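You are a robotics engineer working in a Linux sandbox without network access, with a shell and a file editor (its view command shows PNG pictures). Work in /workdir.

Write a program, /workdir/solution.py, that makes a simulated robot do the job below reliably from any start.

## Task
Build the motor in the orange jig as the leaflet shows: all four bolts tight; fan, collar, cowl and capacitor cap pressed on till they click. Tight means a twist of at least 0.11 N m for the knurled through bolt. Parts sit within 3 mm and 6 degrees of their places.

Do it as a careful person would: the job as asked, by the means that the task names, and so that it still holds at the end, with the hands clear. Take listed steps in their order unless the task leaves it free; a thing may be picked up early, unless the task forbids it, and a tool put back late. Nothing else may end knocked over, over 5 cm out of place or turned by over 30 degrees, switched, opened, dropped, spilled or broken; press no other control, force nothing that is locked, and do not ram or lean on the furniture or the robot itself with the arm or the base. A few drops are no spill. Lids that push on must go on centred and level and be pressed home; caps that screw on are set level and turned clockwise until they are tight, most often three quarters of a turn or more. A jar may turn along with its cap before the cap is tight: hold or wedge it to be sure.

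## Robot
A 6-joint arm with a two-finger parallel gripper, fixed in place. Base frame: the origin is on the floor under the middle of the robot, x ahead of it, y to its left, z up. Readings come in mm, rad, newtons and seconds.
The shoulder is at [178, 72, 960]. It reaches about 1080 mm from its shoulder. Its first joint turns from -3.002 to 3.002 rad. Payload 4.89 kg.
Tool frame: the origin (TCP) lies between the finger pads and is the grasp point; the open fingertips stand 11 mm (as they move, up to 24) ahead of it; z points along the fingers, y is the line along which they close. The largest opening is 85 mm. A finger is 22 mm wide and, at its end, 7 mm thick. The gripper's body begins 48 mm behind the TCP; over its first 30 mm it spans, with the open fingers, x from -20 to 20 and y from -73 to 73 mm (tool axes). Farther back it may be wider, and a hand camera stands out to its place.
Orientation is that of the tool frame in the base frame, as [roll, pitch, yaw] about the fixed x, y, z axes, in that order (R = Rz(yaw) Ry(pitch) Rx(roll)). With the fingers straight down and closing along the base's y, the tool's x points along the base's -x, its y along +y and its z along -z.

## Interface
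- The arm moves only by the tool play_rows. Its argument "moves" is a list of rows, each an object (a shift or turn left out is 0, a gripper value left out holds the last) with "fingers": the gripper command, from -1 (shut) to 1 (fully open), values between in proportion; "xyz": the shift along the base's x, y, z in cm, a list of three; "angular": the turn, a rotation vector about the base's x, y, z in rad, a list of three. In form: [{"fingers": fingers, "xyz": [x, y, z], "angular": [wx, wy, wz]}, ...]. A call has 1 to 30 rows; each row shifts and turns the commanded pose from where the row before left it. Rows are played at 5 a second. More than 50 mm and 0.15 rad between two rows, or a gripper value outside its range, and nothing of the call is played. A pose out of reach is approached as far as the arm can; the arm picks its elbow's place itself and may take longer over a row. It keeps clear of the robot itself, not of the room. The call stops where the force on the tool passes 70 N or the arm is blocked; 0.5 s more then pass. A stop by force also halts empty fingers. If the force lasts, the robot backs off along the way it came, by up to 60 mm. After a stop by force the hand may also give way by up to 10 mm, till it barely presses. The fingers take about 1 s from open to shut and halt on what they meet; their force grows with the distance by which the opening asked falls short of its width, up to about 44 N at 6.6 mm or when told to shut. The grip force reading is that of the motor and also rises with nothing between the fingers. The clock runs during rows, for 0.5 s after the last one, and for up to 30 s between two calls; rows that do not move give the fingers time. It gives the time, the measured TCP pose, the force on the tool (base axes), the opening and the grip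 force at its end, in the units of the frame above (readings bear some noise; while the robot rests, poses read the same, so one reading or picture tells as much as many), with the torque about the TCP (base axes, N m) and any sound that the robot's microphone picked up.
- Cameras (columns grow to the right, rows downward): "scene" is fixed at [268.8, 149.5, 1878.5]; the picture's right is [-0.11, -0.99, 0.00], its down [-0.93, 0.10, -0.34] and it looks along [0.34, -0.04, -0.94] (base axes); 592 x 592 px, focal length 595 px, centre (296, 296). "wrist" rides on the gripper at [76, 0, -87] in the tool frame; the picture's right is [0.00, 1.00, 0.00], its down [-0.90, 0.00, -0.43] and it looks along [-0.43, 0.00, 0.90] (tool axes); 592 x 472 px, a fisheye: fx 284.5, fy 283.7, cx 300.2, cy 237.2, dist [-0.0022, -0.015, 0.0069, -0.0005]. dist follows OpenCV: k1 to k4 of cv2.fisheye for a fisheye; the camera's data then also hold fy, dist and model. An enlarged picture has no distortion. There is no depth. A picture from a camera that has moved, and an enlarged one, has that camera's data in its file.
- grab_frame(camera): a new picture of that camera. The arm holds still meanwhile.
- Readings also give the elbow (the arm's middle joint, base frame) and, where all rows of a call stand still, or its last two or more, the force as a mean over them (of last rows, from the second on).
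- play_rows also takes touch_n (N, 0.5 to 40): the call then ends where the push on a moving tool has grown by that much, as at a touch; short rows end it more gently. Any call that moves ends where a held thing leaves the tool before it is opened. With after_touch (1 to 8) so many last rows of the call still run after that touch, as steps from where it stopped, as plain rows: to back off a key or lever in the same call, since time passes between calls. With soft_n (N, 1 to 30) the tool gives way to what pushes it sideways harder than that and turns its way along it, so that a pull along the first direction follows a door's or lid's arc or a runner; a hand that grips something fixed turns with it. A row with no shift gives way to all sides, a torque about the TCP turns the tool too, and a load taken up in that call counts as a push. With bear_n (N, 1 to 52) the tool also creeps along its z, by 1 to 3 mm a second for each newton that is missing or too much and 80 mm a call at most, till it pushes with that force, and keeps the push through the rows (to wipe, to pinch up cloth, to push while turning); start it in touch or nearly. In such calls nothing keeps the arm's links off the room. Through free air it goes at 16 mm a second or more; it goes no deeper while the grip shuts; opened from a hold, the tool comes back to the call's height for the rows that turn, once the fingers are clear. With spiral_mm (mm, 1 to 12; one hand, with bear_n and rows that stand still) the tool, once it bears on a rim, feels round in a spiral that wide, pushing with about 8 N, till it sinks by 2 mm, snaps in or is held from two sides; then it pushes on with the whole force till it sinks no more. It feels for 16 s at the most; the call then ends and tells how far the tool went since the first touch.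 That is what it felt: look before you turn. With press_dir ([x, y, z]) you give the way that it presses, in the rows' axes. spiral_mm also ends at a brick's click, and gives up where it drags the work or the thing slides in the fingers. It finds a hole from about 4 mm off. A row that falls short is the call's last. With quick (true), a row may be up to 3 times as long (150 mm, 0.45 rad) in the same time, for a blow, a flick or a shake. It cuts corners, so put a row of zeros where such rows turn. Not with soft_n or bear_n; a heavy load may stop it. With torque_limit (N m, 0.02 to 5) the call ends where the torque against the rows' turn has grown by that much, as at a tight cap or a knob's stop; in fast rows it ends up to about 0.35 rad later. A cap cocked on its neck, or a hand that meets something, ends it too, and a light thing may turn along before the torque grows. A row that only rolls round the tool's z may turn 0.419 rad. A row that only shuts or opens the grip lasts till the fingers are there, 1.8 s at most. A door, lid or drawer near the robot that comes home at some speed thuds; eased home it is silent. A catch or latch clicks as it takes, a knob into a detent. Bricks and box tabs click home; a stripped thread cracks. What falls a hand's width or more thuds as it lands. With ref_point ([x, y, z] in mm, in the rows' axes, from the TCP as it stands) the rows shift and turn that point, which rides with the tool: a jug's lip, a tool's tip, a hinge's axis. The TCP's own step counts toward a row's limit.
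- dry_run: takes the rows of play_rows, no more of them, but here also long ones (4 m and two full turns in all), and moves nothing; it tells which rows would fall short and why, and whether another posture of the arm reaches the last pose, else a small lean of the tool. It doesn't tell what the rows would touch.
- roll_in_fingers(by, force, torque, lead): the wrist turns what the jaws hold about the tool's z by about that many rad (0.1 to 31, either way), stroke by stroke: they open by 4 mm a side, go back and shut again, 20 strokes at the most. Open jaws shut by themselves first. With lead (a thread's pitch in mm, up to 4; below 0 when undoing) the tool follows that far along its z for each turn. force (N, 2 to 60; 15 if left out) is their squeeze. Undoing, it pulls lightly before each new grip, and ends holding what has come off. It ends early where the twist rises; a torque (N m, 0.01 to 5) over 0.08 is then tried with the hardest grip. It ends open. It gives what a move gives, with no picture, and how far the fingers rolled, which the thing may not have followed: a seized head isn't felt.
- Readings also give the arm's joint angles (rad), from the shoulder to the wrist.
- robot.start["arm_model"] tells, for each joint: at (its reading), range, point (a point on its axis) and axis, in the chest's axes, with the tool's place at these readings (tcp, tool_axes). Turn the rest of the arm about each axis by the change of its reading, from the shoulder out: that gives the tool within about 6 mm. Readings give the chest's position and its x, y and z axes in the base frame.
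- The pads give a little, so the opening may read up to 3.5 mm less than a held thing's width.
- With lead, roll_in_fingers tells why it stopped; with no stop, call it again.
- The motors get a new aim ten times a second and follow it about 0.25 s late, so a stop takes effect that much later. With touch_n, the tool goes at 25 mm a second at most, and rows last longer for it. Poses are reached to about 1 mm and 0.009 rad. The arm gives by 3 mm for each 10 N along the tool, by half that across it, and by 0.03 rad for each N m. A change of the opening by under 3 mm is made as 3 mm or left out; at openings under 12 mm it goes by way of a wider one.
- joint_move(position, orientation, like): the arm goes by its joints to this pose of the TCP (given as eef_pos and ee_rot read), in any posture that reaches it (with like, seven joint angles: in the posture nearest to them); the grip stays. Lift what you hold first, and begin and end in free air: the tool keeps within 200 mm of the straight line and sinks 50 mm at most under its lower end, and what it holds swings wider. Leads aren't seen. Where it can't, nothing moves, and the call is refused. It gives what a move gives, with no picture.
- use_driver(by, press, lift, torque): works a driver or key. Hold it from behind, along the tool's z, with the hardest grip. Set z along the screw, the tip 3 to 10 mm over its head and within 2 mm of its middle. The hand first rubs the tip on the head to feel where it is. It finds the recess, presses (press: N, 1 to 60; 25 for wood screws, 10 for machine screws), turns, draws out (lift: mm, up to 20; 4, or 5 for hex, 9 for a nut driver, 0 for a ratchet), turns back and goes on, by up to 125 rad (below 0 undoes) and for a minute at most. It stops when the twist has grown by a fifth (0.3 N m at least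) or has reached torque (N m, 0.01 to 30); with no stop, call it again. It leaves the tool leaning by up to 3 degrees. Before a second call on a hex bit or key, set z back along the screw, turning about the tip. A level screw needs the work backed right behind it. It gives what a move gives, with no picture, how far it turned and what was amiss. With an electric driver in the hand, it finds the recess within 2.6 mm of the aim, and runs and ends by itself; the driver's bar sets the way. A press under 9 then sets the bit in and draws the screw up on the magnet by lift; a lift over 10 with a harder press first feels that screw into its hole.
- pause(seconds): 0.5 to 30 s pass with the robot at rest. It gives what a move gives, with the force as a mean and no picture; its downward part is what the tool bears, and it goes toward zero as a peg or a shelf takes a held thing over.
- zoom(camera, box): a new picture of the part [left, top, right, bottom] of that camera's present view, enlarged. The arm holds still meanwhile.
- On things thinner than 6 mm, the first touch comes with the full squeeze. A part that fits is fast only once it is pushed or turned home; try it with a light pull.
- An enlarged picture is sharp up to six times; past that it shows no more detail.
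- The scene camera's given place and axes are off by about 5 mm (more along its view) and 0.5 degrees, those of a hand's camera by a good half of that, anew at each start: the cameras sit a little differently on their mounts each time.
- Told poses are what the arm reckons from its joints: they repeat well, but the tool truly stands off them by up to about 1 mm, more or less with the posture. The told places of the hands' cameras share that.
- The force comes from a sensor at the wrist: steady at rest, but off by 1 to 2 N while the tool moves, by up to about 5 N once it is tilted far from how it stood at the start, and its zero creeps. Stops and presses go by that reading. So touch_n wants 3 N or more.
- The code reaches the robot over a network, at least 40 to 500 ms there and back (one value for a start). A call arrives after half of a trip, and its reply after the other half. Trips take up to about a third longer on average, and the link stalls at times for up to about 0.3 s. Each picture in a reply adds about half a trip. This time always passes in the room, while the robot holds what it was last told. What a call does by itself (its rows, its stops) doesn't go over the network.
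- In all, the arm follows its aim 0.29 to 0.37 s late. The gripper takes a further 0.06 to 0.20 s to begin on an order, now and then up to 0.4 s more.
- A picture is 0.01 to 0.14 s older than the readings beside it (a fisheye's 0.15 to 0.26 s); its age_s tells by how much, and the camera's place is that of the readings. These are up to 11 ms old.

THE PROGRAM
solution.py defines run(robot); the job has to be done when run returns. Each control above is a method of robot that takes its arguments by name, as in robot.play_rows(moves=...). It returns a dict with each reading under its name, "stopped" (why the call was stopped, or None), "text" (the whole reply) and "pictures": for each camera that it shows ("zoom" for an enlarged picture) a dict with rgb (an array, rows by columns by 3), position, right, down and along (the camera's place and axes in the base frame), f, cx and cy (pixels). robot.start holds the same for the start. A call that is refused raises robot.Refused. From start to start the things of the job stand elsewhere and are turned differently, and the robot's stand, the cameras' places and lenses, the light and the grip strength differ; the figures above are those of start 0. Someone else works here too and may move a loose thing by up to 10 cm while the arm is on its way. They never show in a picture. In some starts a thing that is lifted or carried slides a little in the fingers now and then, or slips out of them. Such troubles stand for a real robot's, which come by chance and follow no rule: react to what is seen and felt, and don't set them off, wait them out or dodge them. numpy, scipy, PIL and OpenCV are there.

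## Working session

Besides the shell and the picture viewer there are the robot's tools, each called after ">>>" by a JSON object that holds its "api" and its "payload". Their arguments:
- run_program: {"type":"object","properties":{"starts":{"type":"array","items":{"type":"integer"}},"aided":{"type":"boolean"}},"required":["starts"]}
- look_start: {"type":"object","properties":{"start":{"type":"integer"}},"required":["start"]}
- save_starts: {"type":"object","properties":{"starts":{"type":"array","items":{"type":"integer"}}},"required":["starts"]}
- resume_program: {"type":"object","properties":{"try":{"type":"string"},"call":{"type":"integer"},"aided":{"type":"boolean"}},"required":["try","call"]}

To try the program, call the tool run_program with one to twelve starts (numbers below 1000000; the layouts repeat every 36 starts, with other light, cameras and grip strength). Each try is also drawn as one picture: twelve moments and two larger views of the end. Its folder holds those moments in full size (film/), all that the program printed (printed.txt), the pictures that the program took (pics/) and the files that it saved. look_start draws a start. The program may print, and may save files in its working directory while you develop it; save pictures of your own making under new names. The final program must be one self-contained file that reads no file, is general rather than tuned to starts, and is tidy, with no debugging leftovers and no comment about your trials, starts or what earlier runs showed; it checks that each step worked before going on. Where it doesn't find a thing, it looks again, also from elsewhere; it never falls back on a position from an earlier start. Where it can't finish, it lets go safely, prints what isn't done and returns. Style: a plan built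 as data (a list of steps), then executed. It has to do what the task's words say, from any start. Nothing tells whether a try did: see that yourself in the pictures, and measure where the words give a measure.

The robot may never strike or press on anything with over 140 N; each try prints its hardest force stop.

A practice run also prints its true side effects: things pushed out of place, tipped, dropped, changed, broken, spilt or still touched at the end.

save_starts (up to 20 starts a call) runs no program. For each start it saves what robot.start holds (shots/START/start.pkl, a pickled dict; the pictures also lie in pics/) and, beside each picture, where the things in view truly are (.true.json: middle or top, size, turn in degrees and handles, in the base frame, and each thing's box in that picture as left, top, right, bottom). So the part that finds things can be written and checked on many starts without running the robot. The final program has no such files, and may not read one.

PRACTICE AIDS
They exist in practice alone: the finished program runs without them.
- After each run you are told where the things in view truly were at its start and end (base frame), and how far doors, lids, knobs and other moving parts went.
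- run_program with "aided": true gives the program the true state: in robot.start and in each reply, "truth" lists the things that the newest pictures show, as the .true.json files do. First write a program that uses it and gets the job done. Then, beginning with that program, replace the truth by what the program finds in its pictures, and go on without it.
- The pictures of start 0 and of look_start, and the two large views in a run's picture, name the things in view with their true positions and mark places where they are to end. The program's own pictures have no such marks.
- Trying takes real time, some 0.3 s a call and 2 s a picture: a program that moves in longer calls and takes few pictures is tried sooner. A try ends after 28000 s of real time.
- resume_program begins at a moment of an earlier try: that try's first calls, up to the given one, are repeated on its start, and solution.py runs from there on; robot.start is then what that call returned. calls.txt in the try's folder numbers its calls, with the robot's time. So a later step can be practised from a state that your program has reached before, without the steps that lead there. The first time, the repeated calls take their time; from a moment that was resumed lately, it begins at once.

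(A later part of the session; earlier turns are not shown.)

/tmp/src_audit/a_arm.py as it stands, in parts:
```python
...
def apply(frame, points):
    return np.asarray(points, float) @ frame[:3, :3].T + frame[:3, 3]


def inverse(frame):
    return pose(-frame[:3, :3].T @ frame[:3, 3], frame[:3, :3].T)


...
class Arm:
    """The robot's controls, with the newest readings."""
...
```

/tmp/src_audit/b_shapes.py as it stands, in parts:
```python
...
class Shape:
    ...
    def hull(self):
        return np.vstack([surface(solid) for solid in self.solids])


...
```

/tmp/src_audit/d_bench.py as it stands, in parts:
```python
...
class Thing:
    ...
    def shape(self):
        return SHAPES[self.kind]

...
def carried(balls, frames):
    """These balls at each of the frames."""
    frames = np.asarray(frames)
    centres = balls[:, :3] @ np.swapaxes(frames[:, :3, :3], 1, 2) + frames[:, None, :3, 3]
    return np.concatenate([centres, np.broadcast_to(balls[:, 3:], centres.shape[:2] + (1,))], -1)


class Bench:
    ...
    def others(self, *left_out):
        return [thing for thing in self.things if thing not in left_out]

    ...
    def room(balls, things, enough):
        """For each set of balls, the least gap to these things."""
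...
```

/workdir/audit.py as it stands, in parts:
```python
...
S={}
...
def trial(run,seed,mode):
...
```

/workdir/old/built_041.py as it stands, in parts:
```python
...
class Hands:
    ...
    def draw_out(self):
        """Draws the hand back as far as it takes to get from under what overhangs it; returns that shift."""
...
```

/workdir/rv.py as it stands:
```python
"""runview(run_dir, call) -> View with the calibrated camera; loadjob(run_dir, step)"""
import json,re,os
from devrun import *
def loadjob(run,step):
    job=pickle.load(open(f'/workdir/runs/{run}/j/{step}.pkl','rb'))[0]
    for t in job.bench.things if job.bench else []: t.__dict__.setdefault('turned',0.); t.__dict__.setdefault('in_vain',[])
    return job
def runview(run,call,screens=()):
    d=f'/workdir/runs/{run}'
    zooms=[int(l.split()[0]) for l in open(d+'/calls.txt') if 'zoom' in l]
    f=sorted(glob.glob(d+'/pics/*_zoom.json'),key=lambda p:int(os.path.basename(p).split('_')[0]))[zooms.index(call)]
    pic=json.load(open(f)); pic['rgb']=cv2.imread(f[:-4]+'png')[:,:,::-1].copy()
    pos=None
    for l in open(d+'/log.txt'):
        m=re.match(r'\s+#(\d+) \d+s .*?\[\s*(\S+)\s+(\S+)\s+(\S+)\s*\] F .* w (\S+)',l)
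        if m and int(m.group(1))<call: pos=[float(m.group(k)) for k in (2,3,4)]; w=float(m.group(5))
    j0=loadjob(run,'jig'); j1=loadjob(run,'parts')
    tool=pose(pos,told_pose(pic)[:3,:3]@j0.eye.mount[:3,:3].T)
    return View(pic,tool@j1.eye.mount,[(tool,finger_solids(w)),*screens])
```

```bash
cd /workdir
for f in plain move drop; do echo "== $f: $(grep -c '^[0-9]' /tmp/a_$f.txt) trials"; grep -v '^[0-9\[]' /tmp/a_$f.txt | cut -c1-150 | head -50; done; pgrep -f audit.py
```

```text
== plain: 20 trials
  hit 040_start150 6 ('room in the jig', 'straddle<straddle<take', 'hand/jig') -0.1
  hit 039_start119 11 ('rotor upright in the rack', 'trim<straddle<straddle', 'reach') -1
  hit 039_start119 11 ('rotor upright in the rack', 'straddle<straddle<take', 'reach') -1
  hit 040_start157 13 ('room in the jig', 'trim<straddle<straddle', 'reach') -1
  hit 040_start157 13 ('room in the jig', 'straddle<straddle<take', 'reach') -1
  FAIL 038_start87 15 capacitor citor: there is no room to take the capacitor at [79.  3. 28.] lying False r 859
  hit 038_start87 15 ('rotor upright in the rack', 'trim<straddle<straddle', 'reach') -1
  hit 038_start87 15 ('rotor upright in the rack', 'straddle<straddle<take', 'reach') -1
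  hit 039_start124 16 ('rotor upright in the rack', 'straddle<straddle<take', 'reach') -1
  hit 039_start124 16 ('rotor upright in the rack', 'set_opening<take<set_aside', 'reach') -1
  hit 038_start89 17 ('rotor upright in the rack', 'trim<straddle<straddle', 'reach') -1
  hit 038_start89 17 ('collar', 'straddle<straddle<take', 'reach') -1
  hit 038_start89 17 ('collar', 'set_opening<take<bring', 'reach') -1
  hit 039_start126 18 ('fan', 'travel<lower<lower', 'part/stator') -4.7
== move: 40 trials
  hit 040_start146 102 ('cowl', 'trim<straddle<straddle', 'reach') -1
  hit 040_start146 102 ('cowl', 'straddle<straddle<take', 'reach') -1
  hit 040_start150 106 ('room in the jig', 'straddle<straddle<take', 'hand/jig') -0.1
  hit 040_start10 110 ('rotor upright in the rack', 'travel<straddle<straddle', 'reach') -1
  hit 040_start10 110 ('rotor upright in the rack', 'straddle<straddle<take', 'reach') -1
  hit 040_start157 113 ('room in the jig', 'trim<straddle<straddle', 'reach') -1
  hit 040_start157 113 ('room in the jig', 'straddle<straddle<take', 'reach') -1
  FAIL 038_start89 117 collar collar: there is no room to take the collar at [ 244. -363.    4.] lying False r 1080
  FAIL 038_start89 117 cowl cowl: there is no room to take the cowl at [259. 282.  29.] lying False r 1077
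  hit 040_start150 206 ('room in the jig', 'straddle<straddle<take', 'hand/jig') -0.1
  hit 040_start150 206 ('collar', 'straddle<straddle<take', 'hand/rear shield') -1.1
  hit 040_start150 206 ('collar', 'travel<lower<lower', 'hand/rear shield') -0.2
  hit 040_start153 209 ('rotor upright in the rack', 'travel<lower<lower', 'part/stator') -5.0
  hit 039_start119 211 ('rotor upright in the rack', 'trim<straddle<straddle', 'reach') -1
  hit 039_start119 211 ('rotor upright in the rack', 'straddle<straddle<take', 'reach') -1
  hit 040_start157 213 ('room in the jig', 'trim<straddle<straddle', 'reach') -1
  hit 040_start157 213 ('room in the jig', 'straddle<straddle<take', 'reach') -1
  hit 040_start157 213 ('stator', 'trim<straddle<straddle', 'reach') -1
  hit 040_start157 213 ('stator', 'straddle<straddle<take', 'reach') -1
  hit 040_start14 214 ('front bearing', 'travel<lower<lower', 'part/rotor') -2.6
  hit 040_start14 214 ('rotor upright in the rack', 'draw_out<take<set_aside', 'hand/stator') -0.0
  hit 040_start14 214 ('rotor upright in the rack', 'travel<lower<lower', 'part/stator') -5.4
  hit 038_start87 215 ('rotor upright in the rack', 'trim<straddle<straddle', 'reach') -1
  hit 038_start87 215 ('rotor upright in the rack', 'straddle<straddle<take', 'reach') -1
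  hit 039_start124 216 ('rotor upright in the rack', 'straddle<straddle<take', 'reach') -1
  hit 039_start124 216 ('rotor upright in the rack', 'set_opening<take<set_aside', 'reach') -1
  FAIL 038_start89 217 collar collar: there is no room to take the collar at [ 247. -279.    4.] lying False r 1059
== drop: 40 trials
  hit 040_start144 100 ('sleeve', 'lower<lower<bring', 'hand/stator') -19.0
  hit 040_start144 100 ('sleeve', 'set_opening<release<let_go', 'hand/stator') -18.9
  hit 040_start144 100 ('sleeve', 'let_go<put_on<place', 'reach') -1
  hit 040_start144 100 ('sleeve', 'let_go<put_on<place', 'hand/stator') -16.4
  hit 040_start144 100 ('washer', 'set_opening<take<bring', 'hand/table') -2.5
  hit 040_start144 100 ('bolt 1', 'lower<lower<bring', 'hand/rear shield') -2.6
  hit 040_start144 100 ('bolt 1', 'set_opening<release<let_go', 'hand/rear shield') -4.7
  hit 040_start144 100 ('bolt 1', 'let_go<put_on<place', 'hand/rear shield') -4.8
  hit 040_start144 100 ('bolt 2', 'trim<straddle<straddle', 'reach') -1
  hit 040_start144 100 ('bolt 2', 'straddle<straddle<take', 'reach') -1
  hit 040_start144 100 ('bolt 2', 'lower<lower<bring', 'hand/rear shield') -3.6
  hit 040_start144 100 ('bolt 2', 'set_opening<release<let_go', 'hand/rear shield') -3.5
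  hit 040_start144 100 ('bolt 2', 'let_go<put_on<place', 'hand/rear shield') -2.4
  hit 040_start144 100 ('bolt 3', 'lower<lower<bring', 'hand/rear shield') -4.0
  hit 040_start144 100 ('bolt 3', 'set_opening<release<let_go', 'hand/rear shield') -3.4
  hit 040_start144 100 ('bolt 3', 'let_go<put_on<place', 'hand/rear shield') -3.6
  hit 040_start144 100 ('bolt 4', 'lower<lower<bring', 'hand/rear shield') -2.7
  hit 040_start144 100 ('bolt 4', 'set_opening<release<let_go', 'hand/rear shield') -2.9
  hit 040_start144 100 ('bolt 4', 'let_go<put_on<place', 'hand/rear shield') -1.0
  hit 040_start144 100 ('collar', 'lower<lower<bring', 'hand/fan') -0.3
  hit 040_start144 100 ('capacitor cap', 'travel<straddle<straddle', 'reach') -1
  hit 040_start144 100 ('capacitor cap', 'straddle<straddle<take', 'reach') -1
  hit 039_start109 101 ('sleeve', 'lower<lower<bring', 'hand/stator') -15.4
  hit 039_start109 101 ('sleeve', 'set_opening<release<let_go', 'hand/stator') -15.3
  hit 039_start109 101 ('sleeve', 'let_go<put_on<place', 'hand/stator') -11.2
  hit 039_start109 101 ('washer', 'set_opening<take<bring', 'hand/table') -2.5
  hit 039_start109 101 ('bolt 1', 'lower<lower<bring', 'hand/rear shield') -3.6
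  hit 039_start109 101 ('bolt 1', 'set_opening<release<let_go', 'hand/rear shield') -2.4
  hit 039_start109 101 ('bolt 1', 'let_go<put_on<place', 'hand/rear shield') -2.4
  hit 039_start109 101 ('bolt 2', 'lower<lower<bring', 'hand/rear shield') -2.6
  hit 039_start109 101 ('bolt 2', 'set_opening<release<let_go', 'hand/rear shield') -4.7
  hit 039_start109 101 ('bolt 2', 'let_go<put_on<place', 'hand/rear shield') -4.8
  hit 039_start109 101 ('bolt 3', 'lower<lower<bring', 'hand/rear shield') -1.0
  hit 039_start109 101 ('bolt 4', 'lower<lower<bring', 'hand/rear shield') -2.7
  hit 039_start109 101 ('bolt 4', 'set_opening<release<let_go', 'hand/rear shield') -2.9
  hit 039_start109 101 ('bolt 4', 'let_go<put_on<place', 'hand/rear shield') -1.0
  hit 039_start109 101 ('collar', 'lower<lower<bring', 'hand/fan') -0.3
  FAIL 040_start146 102 bolt 3 bolt 3: there is no room to take the bolt at [  63. -119.    5.] lying True r 690
  hit 040_start146 102 ('sleeve', 'lower<lower<bring', 'hand/stator') -18.1
  hit 040_start146 102 ('sleeve', 'set_opening<release<let_go', 'hand/stator') -18.0
  hit 040_start146 102 ('sleeve', 'let_go<put_on<place', 'hand/stator') -16.4
  hit 040_start146 102 ('washer', 'set_opening<take<bring', 'hand/table') -2.5
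  hit 040_start146 102 ('bolt 1', 'travel<lower<lower', 'reach') -1
  hit 040_start146 102 ('bolt 1', 'lower<lower<bring', 'reach') -1
  hit 040_start146 102 ('bolt 1', 'lower<lower<bring', 'hand/rear shield') -0.6
  hit 040_start146 102 ('bolt 2', 'lower<lower<bring', 'hand/rear shield') -3.6
  hit 040_start146 102 ('bolt 2', 'set_opening<release<let_go', 'hand/rear shield') -2.4
  hit 040_start146 102 ('bolt 2', 'let_go<put_on<place', 'hand/rear shield') -2.4
  hit 040_start146 102 ('bolt 4', 'lower<lower<bring', 'hand/rear shield') -10.0
  hit 040_start146 102 ('bolt 4', 'set_opening<release<let_go', 'hand/rear shield') -7.9
```

View /workdir/runs/041_start163/film.png

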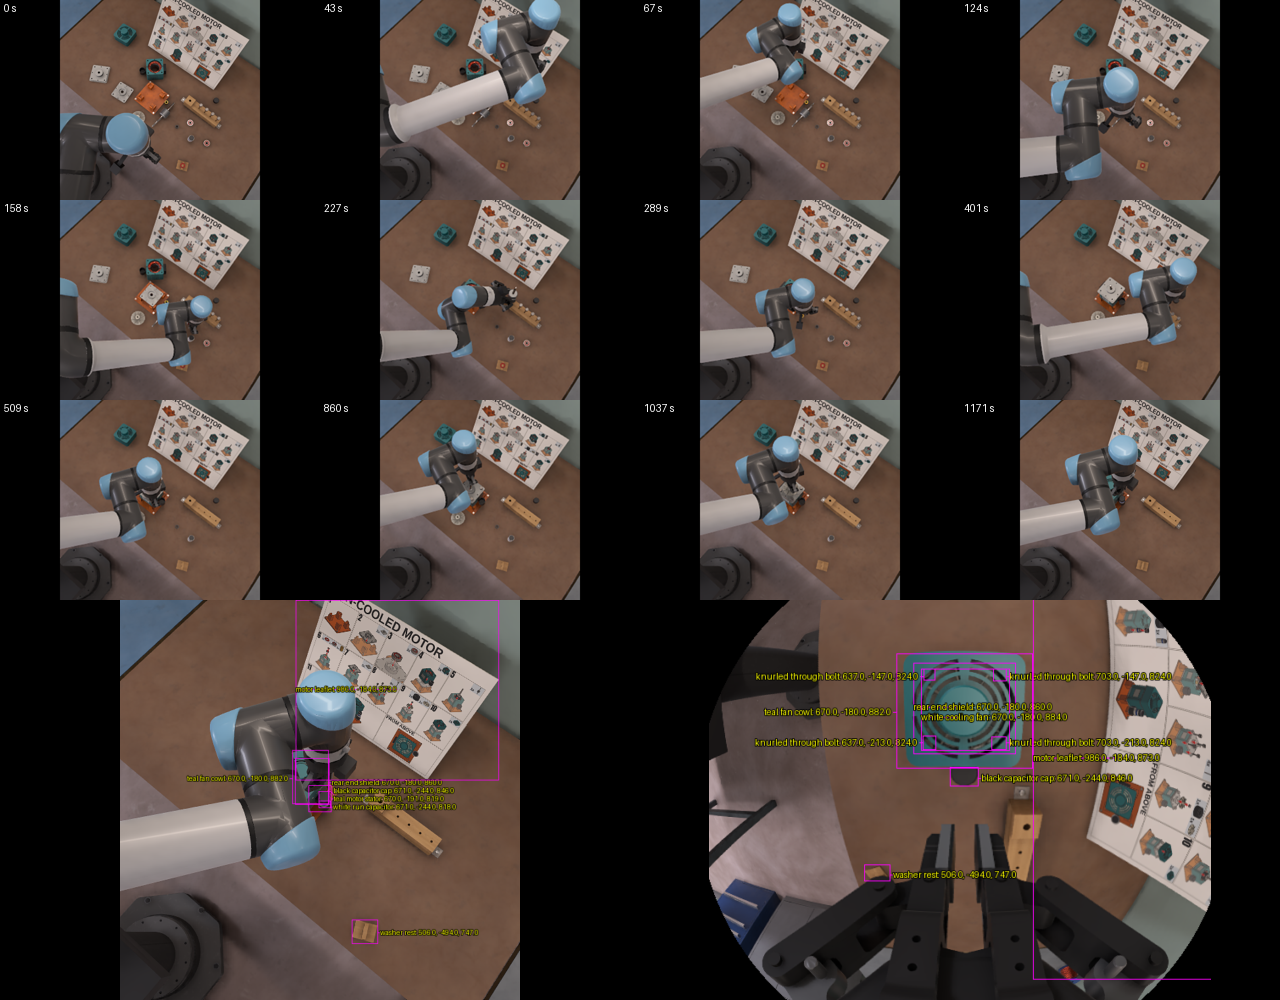

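```bash
cd /workdir; grep FAIL /tmp/a_drop.txt | cut -c1-150; grep hit /tmp/a_drop.txt | grep -v "reach\|hand/rear shield\|'sleeve'.*hand/stator\|'washer'.*hand/table\|hand/fan" | cut -c1-130; cat > t34.py <<'EOF'
from audit import *
import audit
_f=Arm.follow
def follow(arm,legs,**k):
    n=len(S['hits']); t0=arm.tool; _f(arm,legs,**k)
    if any(h[2].startswith('part/') and h[0]==sys.argv[4] for h in S['hits'][n:]):
        job=S['job']; h=job.hands; F=inverse(job.bench.frame); hull=apply(h.in_hand,h.held.shape.hull()); B=np.c_[hull,np.zeros(len(hull))]
        print('grasp',h.grasp.style,'home',apply(F,h.home[:3,3]).round())
        for p in [t0]+sum(legs,[]): print(apply(F,(p@h.in_hand)[:3,3]).round(),np.round(job.bench.room(carried(B,[p]),job.bench.others(h.held),30),1))
Arm.follow=follow
trial(sys.argv[1],int(sys.argv[2]),sys.argv[3] if sys.argv[3]!='plain' else None)
EOF
python3 t34.py 039_start126 18 plain fan; python3 t34.py 040_start153 209 move 'rotor upright in the rack' | head -12
```

```text
  FAIL 040_start146 102 bolt 3 bolt 3: there is no room to take the bolt at [  63. -119.    5.] lying True r 690
  FAIL 040_start148 104 bolt 2 bolt 2: there is no room to take the bolt at [  55. -263.    5.] lying True r 760
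  FAIL 040_start148 104 bolt 3 bolt 3: there is no room to take the bolt at [ 119. -279.    5.] lying True r 826
  FAIL 040_start150 106 bolt 1 bolt 1: there is no room to take the bolt at [ 124. -217.    5.] lying True r 816
  FAIL 039_start115 107 bolt 2 bolt 2: there is no room to take the bolt at [ 142. -271.    5.] lying True r 834
  FAIL 040_start10 110 bolt 2 bolt 2: there is no room to take the bolt at [  39. -182.    5.] lying True r 670
  FAIL 040_start156 112 bolt 1 bolt 1: there is no room to take the bolt at [ 210. -226.    5.] lying True r 913
  FAIL 040_start156 112 bolt 3 bolt 3: there is no room to take the bolt at [ 130. -153.    5.] lying True r 819
  FAIL 040_start14 114 bolt 1 bolt 1: there is no room to take the bolt at [ 189. -316.    5.] lying True r 988
  FAIL 040_start14 114 bolt 2 bolt 2: there is no room to take the bolt at [  52. -189.    5.] lying True r 833
  FAIL 040_start14 114 capacitor cap pacitor cap: there is no room to take the cap at [ 148. -294.   13.] lying True r 943
  FAIL 038_start87 115 stator stator: there is no room to take the stator at [141. 199.  37.] lying False r 955
  FAIL 038_start87 115 bolt 1 bolt 1: there is no room to take the bolt at [ 195. -338.    5.] lying True r 1011
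  FAIL 038_start89 117 bolt 1 bolt 1: there is no room to take the bolt at [ 122. -349.    5.] lying True r 960
  FAIL 038_start89 117 bolt 3 bolt 3: there is no room to take the bolt at [ 134. -240.    5.] lying True r 940
  FAIL 038_start89 117 collar collar: there is no room to take the collar at [ 220. -318.    8.] lying True r 1043
  FAIL 038_start89 117 cowl cowl: there is no room to take the cowl at [249. 325.  29.] lying False r 1081
  FAIL 039_start126 118 capacitor citor: there is no room to take the capacitor at [ 86. -10.  13.] lying True r 815
  FAIL 040_start146 202 bolt 2 bolt 2: there is no room to take the bolt at [  54. -192.    5.] lying True r 686
  FAIL 039_start113 205 front shield ld: there is no room to take the front shield at [224. 423.   7.] lying False r 1067
  FAIL 040_start8 208 bolt 1 bolt 1: there is no room to take the bolt at [  47. -208.    5.] lying True r 799
  FAIL 040_start8 208 bolt 2 bolt 2: there is no room to take the bolt at [ 172. -309.    5.] lying True r 947
  FAIL 040_start8 208 bolt 4 bolt 4: there is no room to take the bolt at [ 128. -245.    5.] lying True r 886
  FAIL 040_start153 209 bolt 4 bolt 4: there is no room to take the bolt at [ 157. -433.    5.] lying True r 976
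  FAIL 040_start157 213 collar collar: there is no room to take the collar at [ 110. -349.    8.] lying True r 858
  FAIL 038_start87 215 bolt 4 bolt 4: there is no room to take the bolt at [ 120. -428.    5.] lying True r 970
  FAIL 039_start124 216 rotor upright in the rack  the rack: there is no room to take the rotor at [ 250. -292.   20.] lying True r 1065
  FAIL 039_start124 216 bolt 1 bolt 1: there is no room to take the bolt at [ 252. -218.    5.] lying True r 1049
  FAIL 039_start124 216 bolt 3 bolt 3: there is no room to take the bolt at [ 101. -432.    5.] lying True r 974
  FAIL 038_start89 217 bolt 3 bolt 3: there is no room to take the bolt at [ 168. -301.    5.] lying True r 988
  FAIL 038_start89 217 collar collar: there is no room to take the collar at [ 246. -317.    8.] lying True r 1068
  FAIL 039_start126 218 bolt 3 bolt 3: there is no room to take the bolt at [  86. -368.    5.] lying True r 909
  hit 040_start150 106 ('room in the jig', 'straddle<straddle<take', 'hand/jig') -0.1
  hit 040_start8 108 ('capacitor', 'lower<lower<bring', 'hand/stator') -0.0
  hit 040_start10 110 ('bolt 3', 'travel<lower<lower', 'part/capacitor') -7.1
  hit 040_start10 110 ('capacitor', 'lower<lower<bring', 'hand/stator') -0.0
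  hit 039_start119 111 ('bolt 3', 'travel<straddle<straddle', 'hand/rotor') -1.6
  hit 038_start89 117 ('capacitor', 'lower<lower<bring', 'hand/stator') -0.0
  hit 040_start127 119 ('bolt 4', 'travel<straddle<straddle', 'hand/rotor') -0.7
  hit 040_start144 200 ('capacitor', 'lower<lower<bring', 'hand/stator') -0.0
  hit 039_start113 205 ('bolt 4', 'travel<lower<lower', 'part/capacitor') -7.1
  hit 040_start150 206 ('room in the jig', 'straddle<straddle<take', 'hand/jig') -0.1
  hit 040_start8 208 ('capacitor', 'lower<lower<bring', 'hand/stator') -0.0
  hit 038_start89 217 ('washer', 'take<bring<put_on', 'hand/capacitor') -0.6
  hit 038_start89 217 ('washer', 'set_opening<take<bring', 'hand/capacitor') -0.6
  hit 038_start89 217 ('washer', 'rise<take<bring', 'hand/capacitor') -0.5
  hit 038_start89 217 ('capacitor', 'lower<lower<bring', 'hand/stator') -0.0
grasp (0, 12.5, 0) home [   8. -104.    0.]
[   8. -104.   14.] [11.9]
[   8. -104.   92.] [16.]
[  7. -94. 134.] [24.5]
[  7. -83. 140.] [21.2]
[  6. -73. 146.] [18.6]
[  5. -62. 146.] [15.6]
[  4. -52. 182.] [24.4]
[  3. -42. 182.] [18.1]
[  2. -31. 182.] [17.8]
[  2. -21. 182.] [19.]
[  1. -10. 182.] [17.3]
[ -0.   0. 182.] [18.8]
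[ -0.   0. 179.] [15.9]
  hit 039_start126 18 ('fan', 'travel<lower<lower', 'part/stator') -4.7
grasp (0.95, 68, 0.0) home [-153. -132.   20.]
[-153. -132.   34.] [4.1]
[-153. -132.   99.] [19.2]
[-136. -130.   87.] [30.]
[-117. -128.   62.] [26.8]
[ -95. -127.   25.] [22.6]
[ -72. -127.   23.] [23.8]
[ -46. -128.   21.] [30.]
[ -19. -131.   19.] [30.]
[   8. -135.   29.] [25.9]
[  36. -142.   69.] [30.]
[  63. -151.   68.] [16.4]
```

```bash
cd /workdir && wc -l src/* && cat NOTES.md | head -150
```

```text
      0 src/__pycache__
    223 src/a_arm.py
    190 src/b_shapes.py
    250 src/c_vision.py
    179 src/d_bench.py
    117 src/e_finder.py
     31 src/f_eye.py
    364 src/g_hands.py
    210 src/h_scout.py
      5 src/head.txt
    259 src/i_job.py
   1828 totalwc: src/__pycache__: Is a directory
```

```bash
cd /workdir && cat src/head.txt src/a_arm.py src/b_shapes.py
```

```text
"""Builds the fan motor in the orange jig, as the leaflet shows.

The hand's camera finds every thing by its colours and measures it by fitting a model of its edges. PLAN lists the
steps; each checks its own outcome, and is tried again, with a new search for its part, if that is not right.
"""
from dataclasses import dataclass

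import cv2
import numpy as np
from scipy.optimize import least_squares
from scipy.spatial.transform import Rotation

# ---------------------------------------------------------------- poses
# Lengths are in mm and angles in rad. A pose is a 4 x 4 matrix in the base frame.

UP = np.array([0.0, 0.0, 1.0])
FINGERS_DOWN = np.diag([-1.0, 1.0, -1.0])


class Trouble(Exception):
    """A step did not work out."""


class Dropped(Trouble):
    """What the fingers held has left them."""


def unit(v):
    return v / np.maximum(np.linalg.norm(v, axis=-1, keepdims=True), 1e-9)


def wrap(angle, period=2 * np.pi):
    return (angle + period / 2) % period - period / 2


def level(angle):
    """The horizontal unit vector with this bearing."""
    return np.array([np.cos(angle), np.sin(angle), 0.0])


def turn(vector):
    return Rotation.from_rotvec(vector).as_matrix()


def turn_vector(matrix):
    return Rotation.from_matrix(matrix).as_rotvec()


def pose(place=(0, 0, 0), axes=np.eye(3)):
    result = np.eye(4)
    result[:3, :3], result[:3, 3] = axes, place
    return result


def upright(place, yaw=0.0):
    return pose(place, turn(yaw * UP))


def shifted(start, by):
    return pose(start[:3, 3] + by, start[:3, :3])


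def apply(frame, points):
    return np.asarray(points, float) @ frame[:3, :3].T + frame[:3, 3]


def inverse(frame):
    return pose(-frame[:3, :3].T @ frame[:3, 3], frame[:3, :3].T)


def yaw_and_lean(axes):
    """Splits a turn into one about the vertical and the lean (a rotation vector) before it."""
    yaw = np.arctan2(axes[1, 0] - axes[0, 1], axes[0, 0] + axes[1, 1])
    return yaw, turn_vector(turn(-yaw * UP) @ axes)


def yaw_of(frame):
    return yaw_and_lean(frame[:3, :3])[0]


def lean_of(frame):
    return np.arccos(np.clip(frame[2, 2], -1, 1))


def hand_axes(heading, tilt=0.0):
    """Fingers down with the camera looking along the heading; a tilt swings the fingers that way."""
    return turn(heading * UP) @ turn([0, -tilt, 0]) @ FINGERS_DOWN


def heading_of(tool):
    return yaw_and_lean(tool[:3, :3] @ FINGERS_DOWN)[0]


# ---------------------------------------------------------------- the arm

WRIST_BACK, WRIST_LINK, WRIST_ASIDE, ARM_REACH = 242.0, 100.0, 127.0, 805.0
MAX_ROLL = 2.85
FULL_OPENING = 85.0


def tip_ahead(opening):
    """How far the fingertips stand ahead of the TCP."""
    return np.interp(opening, [0, 12, 25, 42, 53, 64, 75, 85], [24, 24.2, 23.9, 22.3, 20.4, 17.8, 14.6, 11])


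def finger_command(opening):
    return float(np.clip(2 * opening / FULL_OPENING - 1, -1, 1))


class Arm:
    """The robot's controls, with the newest readings."""

    def __init__(self, robot):
        self.robot = robot
        self.shoulder = np.array(robot.start["arm_model"]["point"][0]) + robot.start["chest position"]
        self.clicks, self.loaded = 0, False
        self.note(robot.start)

    def note(self, reply):
        self.reply = reply
        self.tool = pose(reply["eef_pos"], Rotation.from_euler("xyz", reply["ee_rot"]).as_matrix())
        self.force = np.array(reply["wrist_force"], float)
        self.opening = reply["width"]
        heard = reply.get("heard", "")
        self.clicks += ("snap" in heard or "click" in heard) - ("pop" in heard)
        return reply

    @property
    def place(self):
        return self.tool[:3, 3]

    def play(self, rows, **options):
        """Plays the rows; returns why they were stopped, or None."""
        for first in range(0, len(rows), 30):
            reply = self.note(self.robot.play_rows(moves=rows[first:first + 30], **options))
            if self.loaded and "left the tool" in (reply["stopped"] or ""):
                raise Dropped("a part slipped out of the fingers")
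            if reply["stopped"]:
                return reply["stopped"]
        return None

    def rest(self, seconds=0.5):
        self.note(self.robot.pause(seconds=seconds))

    def set_opening(self, opening):
        self.play([{"fingers": finger_command(opening)}])

    def wrist(self, tool):
        """The two wrist joints' centres and the axis of the arm's plane for a tool pose."""
        outer = tool[:3, 3] - WRIST_BACK * tool[:3, 2]
        x, y, _ = outer - self.shoulder
        bearing = np.arctan2(y, x) - np.arcsin(min(WRIST_ASIDE / np.hypot(x, y), 1))
        aside = level(bearing + np.pi / 2)
        return outer, outer - WRIST_LINK * unit(np.cross(tool[:3, 2], aside)), aside

    def roll(self, tool):
        """The last joint's angle for a tool pose."""
        outer, inner, aside = self.wrist(tool)
        ahead = unit(outer - inner)
        return np.arctan2(ahead @ tool[:3, 1], -ahead @ tool[:3, 0])

    def reaches(self, tool):
        _, inner, aside = self.wrist(tool)
        stretch = np.linalg.norm(inner - WRIST_ASIDE * aside - self.shoulder)
        return 200 < stretch < ARM_REACH and abs(self.roll(tool)) < MAX_ROLL

    def way(self, goal, count, start=None):
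        """Poses from the start to the goal, turning the way round that the last joint allows."""
        start = self.tool if start is None else start
        (h0, lean0), (h1, lean1) = (yaw_and_lean(t[:3, :3] @ FINGERS_DOWN) for t in (start, goal))
        b0, b1 = (np.arctan2(t[1, 3], t[0, 3]) for t in (start, goal))
        swing = self.roll(start) - self.roll(goal) + b1 - b0
        swing += wrap(h1 - h0 - swing)
        return [pose(start[:3, 3] * (1 - s) + goal[:3, 3] * s,
                     turn((h0 + s * swing) * UP) @ turn(lean0 * (1 - s) + lean1 * s) @ FINGERS_DOWN)
                for s in np.linspace(0, 1, count + 1)]

    @staticmethod
    def rows_through(poses, step, swing):
        """Rows that lead through these poses, evenly paced."""
        spins = [turn_vector(b[:3, :3] @ a[:3, :3].T) for a, b in zip(poses, poses[1:])]
        shifts = [b[:3, 3] - a[:3, 3] for a, b in zip(poses, poses[1:])]
        costs = [max(np.linalg.norm(d) / step, np.linalg.norm(w) / swing, 1e-6) for d, w in zip(shifts, spins)]
        marks = np.r_[0, np.cumsum(costs)]
        rows, last = [], poses[0]
        for mark in np.linspace(0, marks[-1], int(np.ceil(marks[-1])) + 1)[1:]:
            k = min(np.searchsorted(marks, mark, "right") - 1, len(costs) - 1)
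            s = (mark - marks[k]) / costs[k]
            here = pose(poses[k][:3, 3] + s * shifts[k], turn(s * spins[k]) @ poses[k][:3, :3])
            rows.append(row(here[:3, 3] - last[:3, 3], turn_vector(here[:3, :3] @ last[:3, :3].T)))
            last = here
        return rows

    def follow(self, legs, step=40.0, swing=0.14, opening=None):
        """Moves through free air along each list of poses, and comes to rest after each."""
        rows, last = [], self.tool
        for leg in legs:
            rows += self.rows_through([last, *leg], step, swing) + [row()]
            last = leg[-1]
        if opening is not None:
            rows[0]["fingers"] = finger_command(opening)
        stopped = self.play(rows)
        if stopped:
            raise Trouble("the arm was stopped on its way: " + stopped)

    def move(self, goal, **pace):
        self.follow([self.way(goal, 12)[1:]], **pace)

    def trim(self, goal, within=0.55):
        """Closes the last millimetre sideways. The arm skips smaller steps, so it swings out and back."""
        for _ in range(3):
            miss = (goal[:3, 3] - self.place) * [1, 1, 0]
            if np.linalg.norm(miss) < within:
                return
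            self.play([row(miss + 1.5 * unit(miss)), row(-1.5 * unit(miss)), row()])

    def feel(self, by, force=4.0, step=3.0, **options):
        """Shifts the tool in a straight line; returns whether a touch ended that early."""
        count = max(1, int(np.ceil(np.linalg.norm(by) / step)))
        return self.play([row(np.asarray(by) / count)] * count, touch_n=force, **options) is not None

    def shift(self, by, step=20.0):
        count = max(1, int(np.ceil(np.linalg.norm(by) / step)))
        return self.play([row(np.asarray(by) / count)] * count)


def row(shift=(0, 0, 0), spin=(0, 0, 0)):
    return {"xyz": [float(v) / 10 for v in shift], "angular": [float(v) for v in spin]}
from a_arm import *  # dev

# ---------------------------------------------------------------- the things' shapes
# Each has its origin under the middle of its foot, with z along its axis.


def ring(z, radius, centre=(0, 0), arc=(0, 2 * np.pi), least=5):
    """Points and directions along a circular edge."""
    count = int(np.clip((arc[1] - arc[0]) * radius / 1.5, least, 36 * (arc[1] - arc[0]) / (2 * np.pi) + 1))
    a = arc[0] + (np.arange(count) + 0.5) / count * (arc[1] - arc[0])
    return np.stack([centre[0] + radius * np.cos(a), centre[1] + radius * np.sin(a), z + 0 * a,
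                     -np.sin(a), np.cos(a), 0 * a], 1)


def line(start, end, count=10):
    start, end = np.array(start, float), np.array(end, float)
    return np.c_[np.linspace(start, end, count), np.tile(unit(end - start), (count, 1))]


def fourfold(*edges):
    edges = np.vstack(edges)
    return np.vstack([np.c_[edges[:, :3] @ r.T, edges[:, 3:] @ r.T]
                      for r in (turn(k * np.pi / 2 * UP) for k in range(4))])


def square(z, half, straight):
    return fourfold(line((half, -straight, z), (half, straight, z), 12))


def block(z0, z1, half_x, half_y, centre=(0, 0), corner=0.0):
    return [*centre, half_x, half_y, corner, z0, z1]


def drum(z0, z1, radius, centre=(0, 0)):
    return block(z0, z1, radius, radius, centre, radius)


def distance_to(solids, points):
    """Signed distance from points to the nearest of these blocks and drums."""
    nearest = np.full(points.shape[:-1], np.inf)
    x, y, z = points[..., 0], points[..., 1], points[..., 2]
    for cx, cy, half_x, half_y, corner, z0, z1 in solids:
        dx, dy = np.abs(x - cx) - half_x + corner, np.abs(y - cy) - half_y + corner
        side = np.hypot(np.maximum(dx, 0), np.maximum(dy, 0)) + np.minimum(np.maximum(dx, dy), 0) - corner
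        high = np.maximum(z0 - z, z - z1)
        nearest = np.minimum(nearest, np.hypot(np.maximum(side, 0), np.maximum(high, 0))
                             + np.minimum(np.maximum(side, high), 0))
    return nearest


class Shape:
    """edges: what a camera sees of it; solids: the room it takes; colours (z, radius from, to, colour): rings
    round its axis; flanks (radius, z0, z1): round sides seen in outline; period: the turn after which it looks
    the same (0 if it is round); toppled (z, radius, slope, colours): its thickest place, the slope of its axis
    and the colours round that place when it lies on its side."""

    def __init__(self, edges, solids, colours, flanks=(), period=0.0, toppled=None):
        self.edges, self.solids, self.flanks = np.vstack(edges), np.array(solids, float), flanks
        self.colours, self.period, self.toppled = colours, period, toppled
        self.height = self.solids[:, 6].max()
        self.radius = max(np.hypot(abs(s[0]) + s[2] - s[4], abs(s[1]) + s[3] - s[4]) + s[4] for s in self.solids)
        self.slender = bool(self.height > 6 * self.radius)

    def outline(self, eye):
        """The edges that are seen from this point of the shape's own frame."""
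        edges = [self.edges]
        for radius, z0, z1 in self.flanks:
            spread = np.arccos(min(radius / max(np.hypot(eye[0], eye[1]), 1e-6), 1))
            if np.hypot(eye[0], eye[1]) > 0.2 * abs(eye[2] - z1) and spread > 0.5:
                for side in (-spread, spread):
                    foot = radius * level(np.arctan2(eye[1], eye[0]) + side)
                    edges.append(line(foot + z0 * UP, foot + z1 * UP, int(np.clip((z1 - z0) / 2.5, 4, 16))))
        edges = np.vstack(edges)
        return edges[~hidden(self.solids, edges[:, :3], eye)]

    def hull(self):
        return np.vstack([surface(solid) for solid in self.solids])


def surface(solid):
    """Points on the surface of a block or drum."""
    cx, cy, half_x, half_y, corner, z0, z1 = solid
    a = np.arange(8) * np.pi / 4 + np.pi / 8
    rim = np.c_[cx + np.sign(np.cos(a)) * (half_x - corner) + corner * np.cos(a),
                cy + np.sign(np.sin(a)) * (half_y - corner) + corner * np.sin(a)]
    rim = np.vstack([rim, (rim + np.roll(rim, 1, 0)) / 2]) if half_x > 25 else rim
    return np.vstack([np.c_[rim, np.full(len(rim), z)] for z in np.linspace(z0, z1, int((z1 - z0) / 25) + 2)])


def hidden(solids, points, eye):
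    """Whether the solids stand between each point and the eye."""
    solids, rays = np.asarray(solids, float), unit(eye - points)
    low = np.r_[(solids[:, :2] - solids[:, 2:4]).min(0), solids[:, 5].min()]
    high = np.r_[(solids[:, :2] + solids[:, 2:4]).max(0), solids[:, 6].max()]
    crossings = np.sort([(corner - points) / (rays + 1e-9) for corner in (low, high)], 0)
    gone = np.maximum(crossings[0].max(1), 0) + 1.2
    leaves = np.minimum(crossings[1].min(1), np.linalg.norm(eye - points, axis=1))
    blocked = np.zeros(len(points), bool)
    for _ in range(14):
        going = np.flatnonzero((gone < leaves) & ~blocked)
        if not len(going):
            break
        room = distance_to(solids, points[going] + gone[going, None] * rays[going])
        blocked[going] = room < -0.15
        gone[going] += np.maximum(room, 0) + 1.5
    return blocked


QUARTER, LYING = np.pi / 2, 0.8
BOLT_HOLES = [(33, 33), (-33, 33), (-33, -33), (33, -33)]
CUP = (63.0, 0.0)
RACK_SLOTS = [(54.0 + 32 * k, 0.0) for k in range(4)]

SHAPES = {
    "jig": Shape(
        [square(6, 64, 48), fourfold(*(line((x, s * 28, 41), (x, s * 40, 41), 4) for x in (45.5, 50) for s in (-1, 1)))],
        [block(0, 6, 64, 64, corner=4)]
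        + [solid for i in (-1, 1) for j in (-1, 1) for solid in (
            block(0, 34, 12, 12, (38 * i, 38 * j)), drum(0, 10, 5, (58 * i, 58 * j)),
            block(0, 41, 3.8, 8, (46.2 * i, 34 * j)), block(0, 41, 8, 3.8, (34 * i, 46.2 * j)))],
        [(6, 30, 60, "orange"), (6, 88, 100, "not orange")], period=QUARTER),
    "rack": Shape(
        [ring(52, 5.4), square(52, 20, 17), *(line((25, y, 40), (160, y, 40), 36) for y in (-20, 20))],
        [block(0, 52, 20, 20), block(0, 40, 94, 20, (74, 0)), block(0, 6, 116, 11, (74, 0))],
        [(52, 0, 4, "dark"), (52, 7, 18, "wood")], period=2 * np.pi),
    "rest": Shape(
        [line((-18, y, 3), (18, y, 3)) for y in (-25, 25)] + [line((x, -23, 3), (x, 23, 3)) for x in (-20, 20)]
        + [line((s * 13.5, y, 14), (s * 17, y, 14), 3) for y in (-5, 5) for s in (-1, 1)],
        [block(0, 3, 20, 25), block(0, 14, 18, 5)], [(3, 13, 20, "wood"), (3, 33, 38, "not wood")], period=np.pi),
    "leaflet": Shape(
        [line((0, -200, 0), (0, 200, 0), 30), line((163, -200, 260), (163, 200, 260), 30)]
        + [line((8, y, 13), (155, y, 247), 20) for y in (-210, 210)],
        [block(0, 26 * (k + 1), 163 - 16.3 * k, 210, (163, 0)) for k in range(10)], [], period=2 * np.pi),
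    "front shield": Shape(
        [square(8, 42, 34), fourfold(ring(8, 2.8, (33, 33))), ring(18, 20), ring(18, 16.8), ring(13, 7)],
        [block(0, 8, 42, 42, corner=6), drum(0, 13, 20)] + [drum(0, 14, 2, 38 * level(k * QUARTER)[:2]) for k in range(4)],
        [(8, 24, 39, "pale"), (13, 0, 4, "not pale"), (8, 58, 66, "not pale")], period=QUARTER),
    "rear shield": Shape(
        [square(3.2, 46, 37), square(8, 42, 34), fourfold(ring(8, 3, (33, 33)), ring(8, 2.4, (38, 0))),
         ring(20, 5.95), ring(20, 19)],
        [block(0, 3.2, 46, 46, corner=7), block(0, 8, 42, 42, corner=6), drum(0, 20, 20)],
        [(8, 24, 39, "pale"), (20, 8, 17, "pale"), (20, 0, 4, "not pale"), (8, 62, 70, "not pale")], period=QUARTER),
    "stator": Shape(
        [square(68, 42, 34), fourfold(ring(68, 3, (33, 33))), ring(68, 34), ring(34, 15.5, CUP), ring(34, 14.3, CUP)],
        [block(0, 68, 42, 42, corner=6), drum(0, 34, 15.5, CUP), block(0, 53, 7, 22, (-49, 0))]
        + [drum(0, 74, 2, 38 * level(k * QUARTER)[:2]) for k in range(4)],
        [(68, 35, 41, "teal"), (66, 0, 30, "not teal")], period=2 * np.pi),
    "cowl": Shape(
        [square(37.5, 45.5, 34), ring(56.5, 18),
         fourfold(*(ring(37.5, r, arc=(0.22, QUARTER - 0.22)) for r in (29.5, 32.8, 36, 39.3)))],
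        [block(0, 37.5, 45.5, 45.5, corner=10), drum(0, 57.5, 18)],
        [(57.5, 0, 16, "teal"), (37.5, 40, 45, "teal"), (37.5, 62, 70, "not teal")], period=QUARTER),
    "fan": Shape(
        [ring(21.8, 4.1), ring(21.8, 10.05), ring(1.8, 34.05)], [drum(0, 1.8, 34), drum(0, 21.8, 10)],
        [(4, 14, 32, "pale"), (2, 37, 43, "not pale"), (21.8, 0, 3, "not pale")]),
    "rotor": Shape(
        [ring(z, r) for z, r in ((1.2, 3.7), (2.7, 4.7), (51, 17.3), (54, 20.3), (84.9, 20.4), (88, 17.4), (88, 4.7),
                                 (125.7, 4.6), (155.6, 3.95), (157.7, 2.65))],
        [drum(2.7, 125.7, 4.7), drum(54, 84.9, 20.3), drum(51, 88, 17.3), drum(1.2, 155.6, 3.8), drum(0, 157.7, 2.6)],
        [(88, 7, 16, "grey"), (70, 27, 33, "not grey")], [(4.75, 4, 48), (20.3, 55, 84), (4.7, 90, 123), (3.85, 128, 154)],
        toppled=(69, 20.4, 0.0, [(24, 0, 16, "grey"), (24, 31, 38, "not grey")])),
    "bearing": Shape(
        [ring(9, r) for r in (5.9, 7.62, 11.76, 14.2)], [drum(0, 9, 15)],
        [(9, 8.4, 11, "red"), (9, 12.6, 14.2, "not red"), (9, 0, 6.6, "not red")]),
    "washer": Shape(
        [ring(2, 5.3), ring(2, 12), ring(0, 12)], [drum(0, 2, 12)],
        [(2, 6.1, 7.4, "red"), (2, 8, 11, "red"), (2, 14, 17, "not red"), (2, 0, 3, "not red")]),
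    "sleeve": Shape(
        [ring(19, 5.9), ring(19, 8.02), ring(0, 8)], [drum(0, 19, 8)],
        [(19, 6, 7.8, "brass"), (19, 0, 4, "dark"), (19, 14, 18, "not brass")], [(8, 2, 17)],
        toppled=(9.5, 8, 0.0, [(8, 0, 7, "brass"), (8, 15, 19, "not brass")])),
    "collar": Shape(
        [ring(9, 4.92), ring(9, 8.52), ring(8.2, 4.1), ring(0, 8.5)], [drum(0, 9, 8.5)],
        [(9, 5, 7.8, "black"), (9, 0, 3.5, "dark"), (5, 12, 16, "not grey")], [(8.5, 1.5, 7.5)],
        toppled=(4.5, 8.5, 0.0, [(8.5, 0, 4, "black"), (8.5, 13, 17, "not grey")])),
    "cap": Shape(
        [ring(14.3, 12), ring(12.8, 13.5), ring(0, 13.5)], [drum(0, 12.8, 13.5), drum(0, 14.3, 12)],
        [(14.3, 0, 11, "black"), (7, 18, 22, "not grey")], [(13.5, 2, 11)],
        toppled=(7, 13.5, 0.0, [(13.5, 0, 6.5, "black"), (13.5, 19, 23, "not grey")])),
    "capacitor": Shape(
        [ring(55, 9.2), ring(53.5, 10.6), ring(48, 12.5), ring(42, 12.5), ring(34, 12.5), ring(0, 12.5)],
        [drum(0, 48, 12.5), drum(0, 53.5, 10.6), drum(0, 55, 9.2)],
        [(55, 0, 8, "grey"), (55, 19, 23, "not grey")], [(12.5, 4, 46)],
        toppled=(24, 12.5, 0.0, [(12.5, 0, 9, "grey"), (12.5, 34, 40, "not grey")])),
    "bolt": Shape(
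        [ring(93.1, 6.57), ring(92.1, 7.32), ring(80.8, 7.37), ring(14.2, 2.4, least=36), ring(0, 2.45, least=36)],
        [drum(0, 81, 2.3), drum(80.8, 92.1, 7.35), drum(80.8, 93.1, 6.55)],
        [(93.1, 0, 5.5, "grey")], [(2.45, 2, 13), (2.23, 16, 76), (7.45, 82, 91)],
        toppled=(86.5, 7.8, 0.062, [(8, 0, 5.5, "grey"), (8, 13, 17, "not grey")])),
}
```

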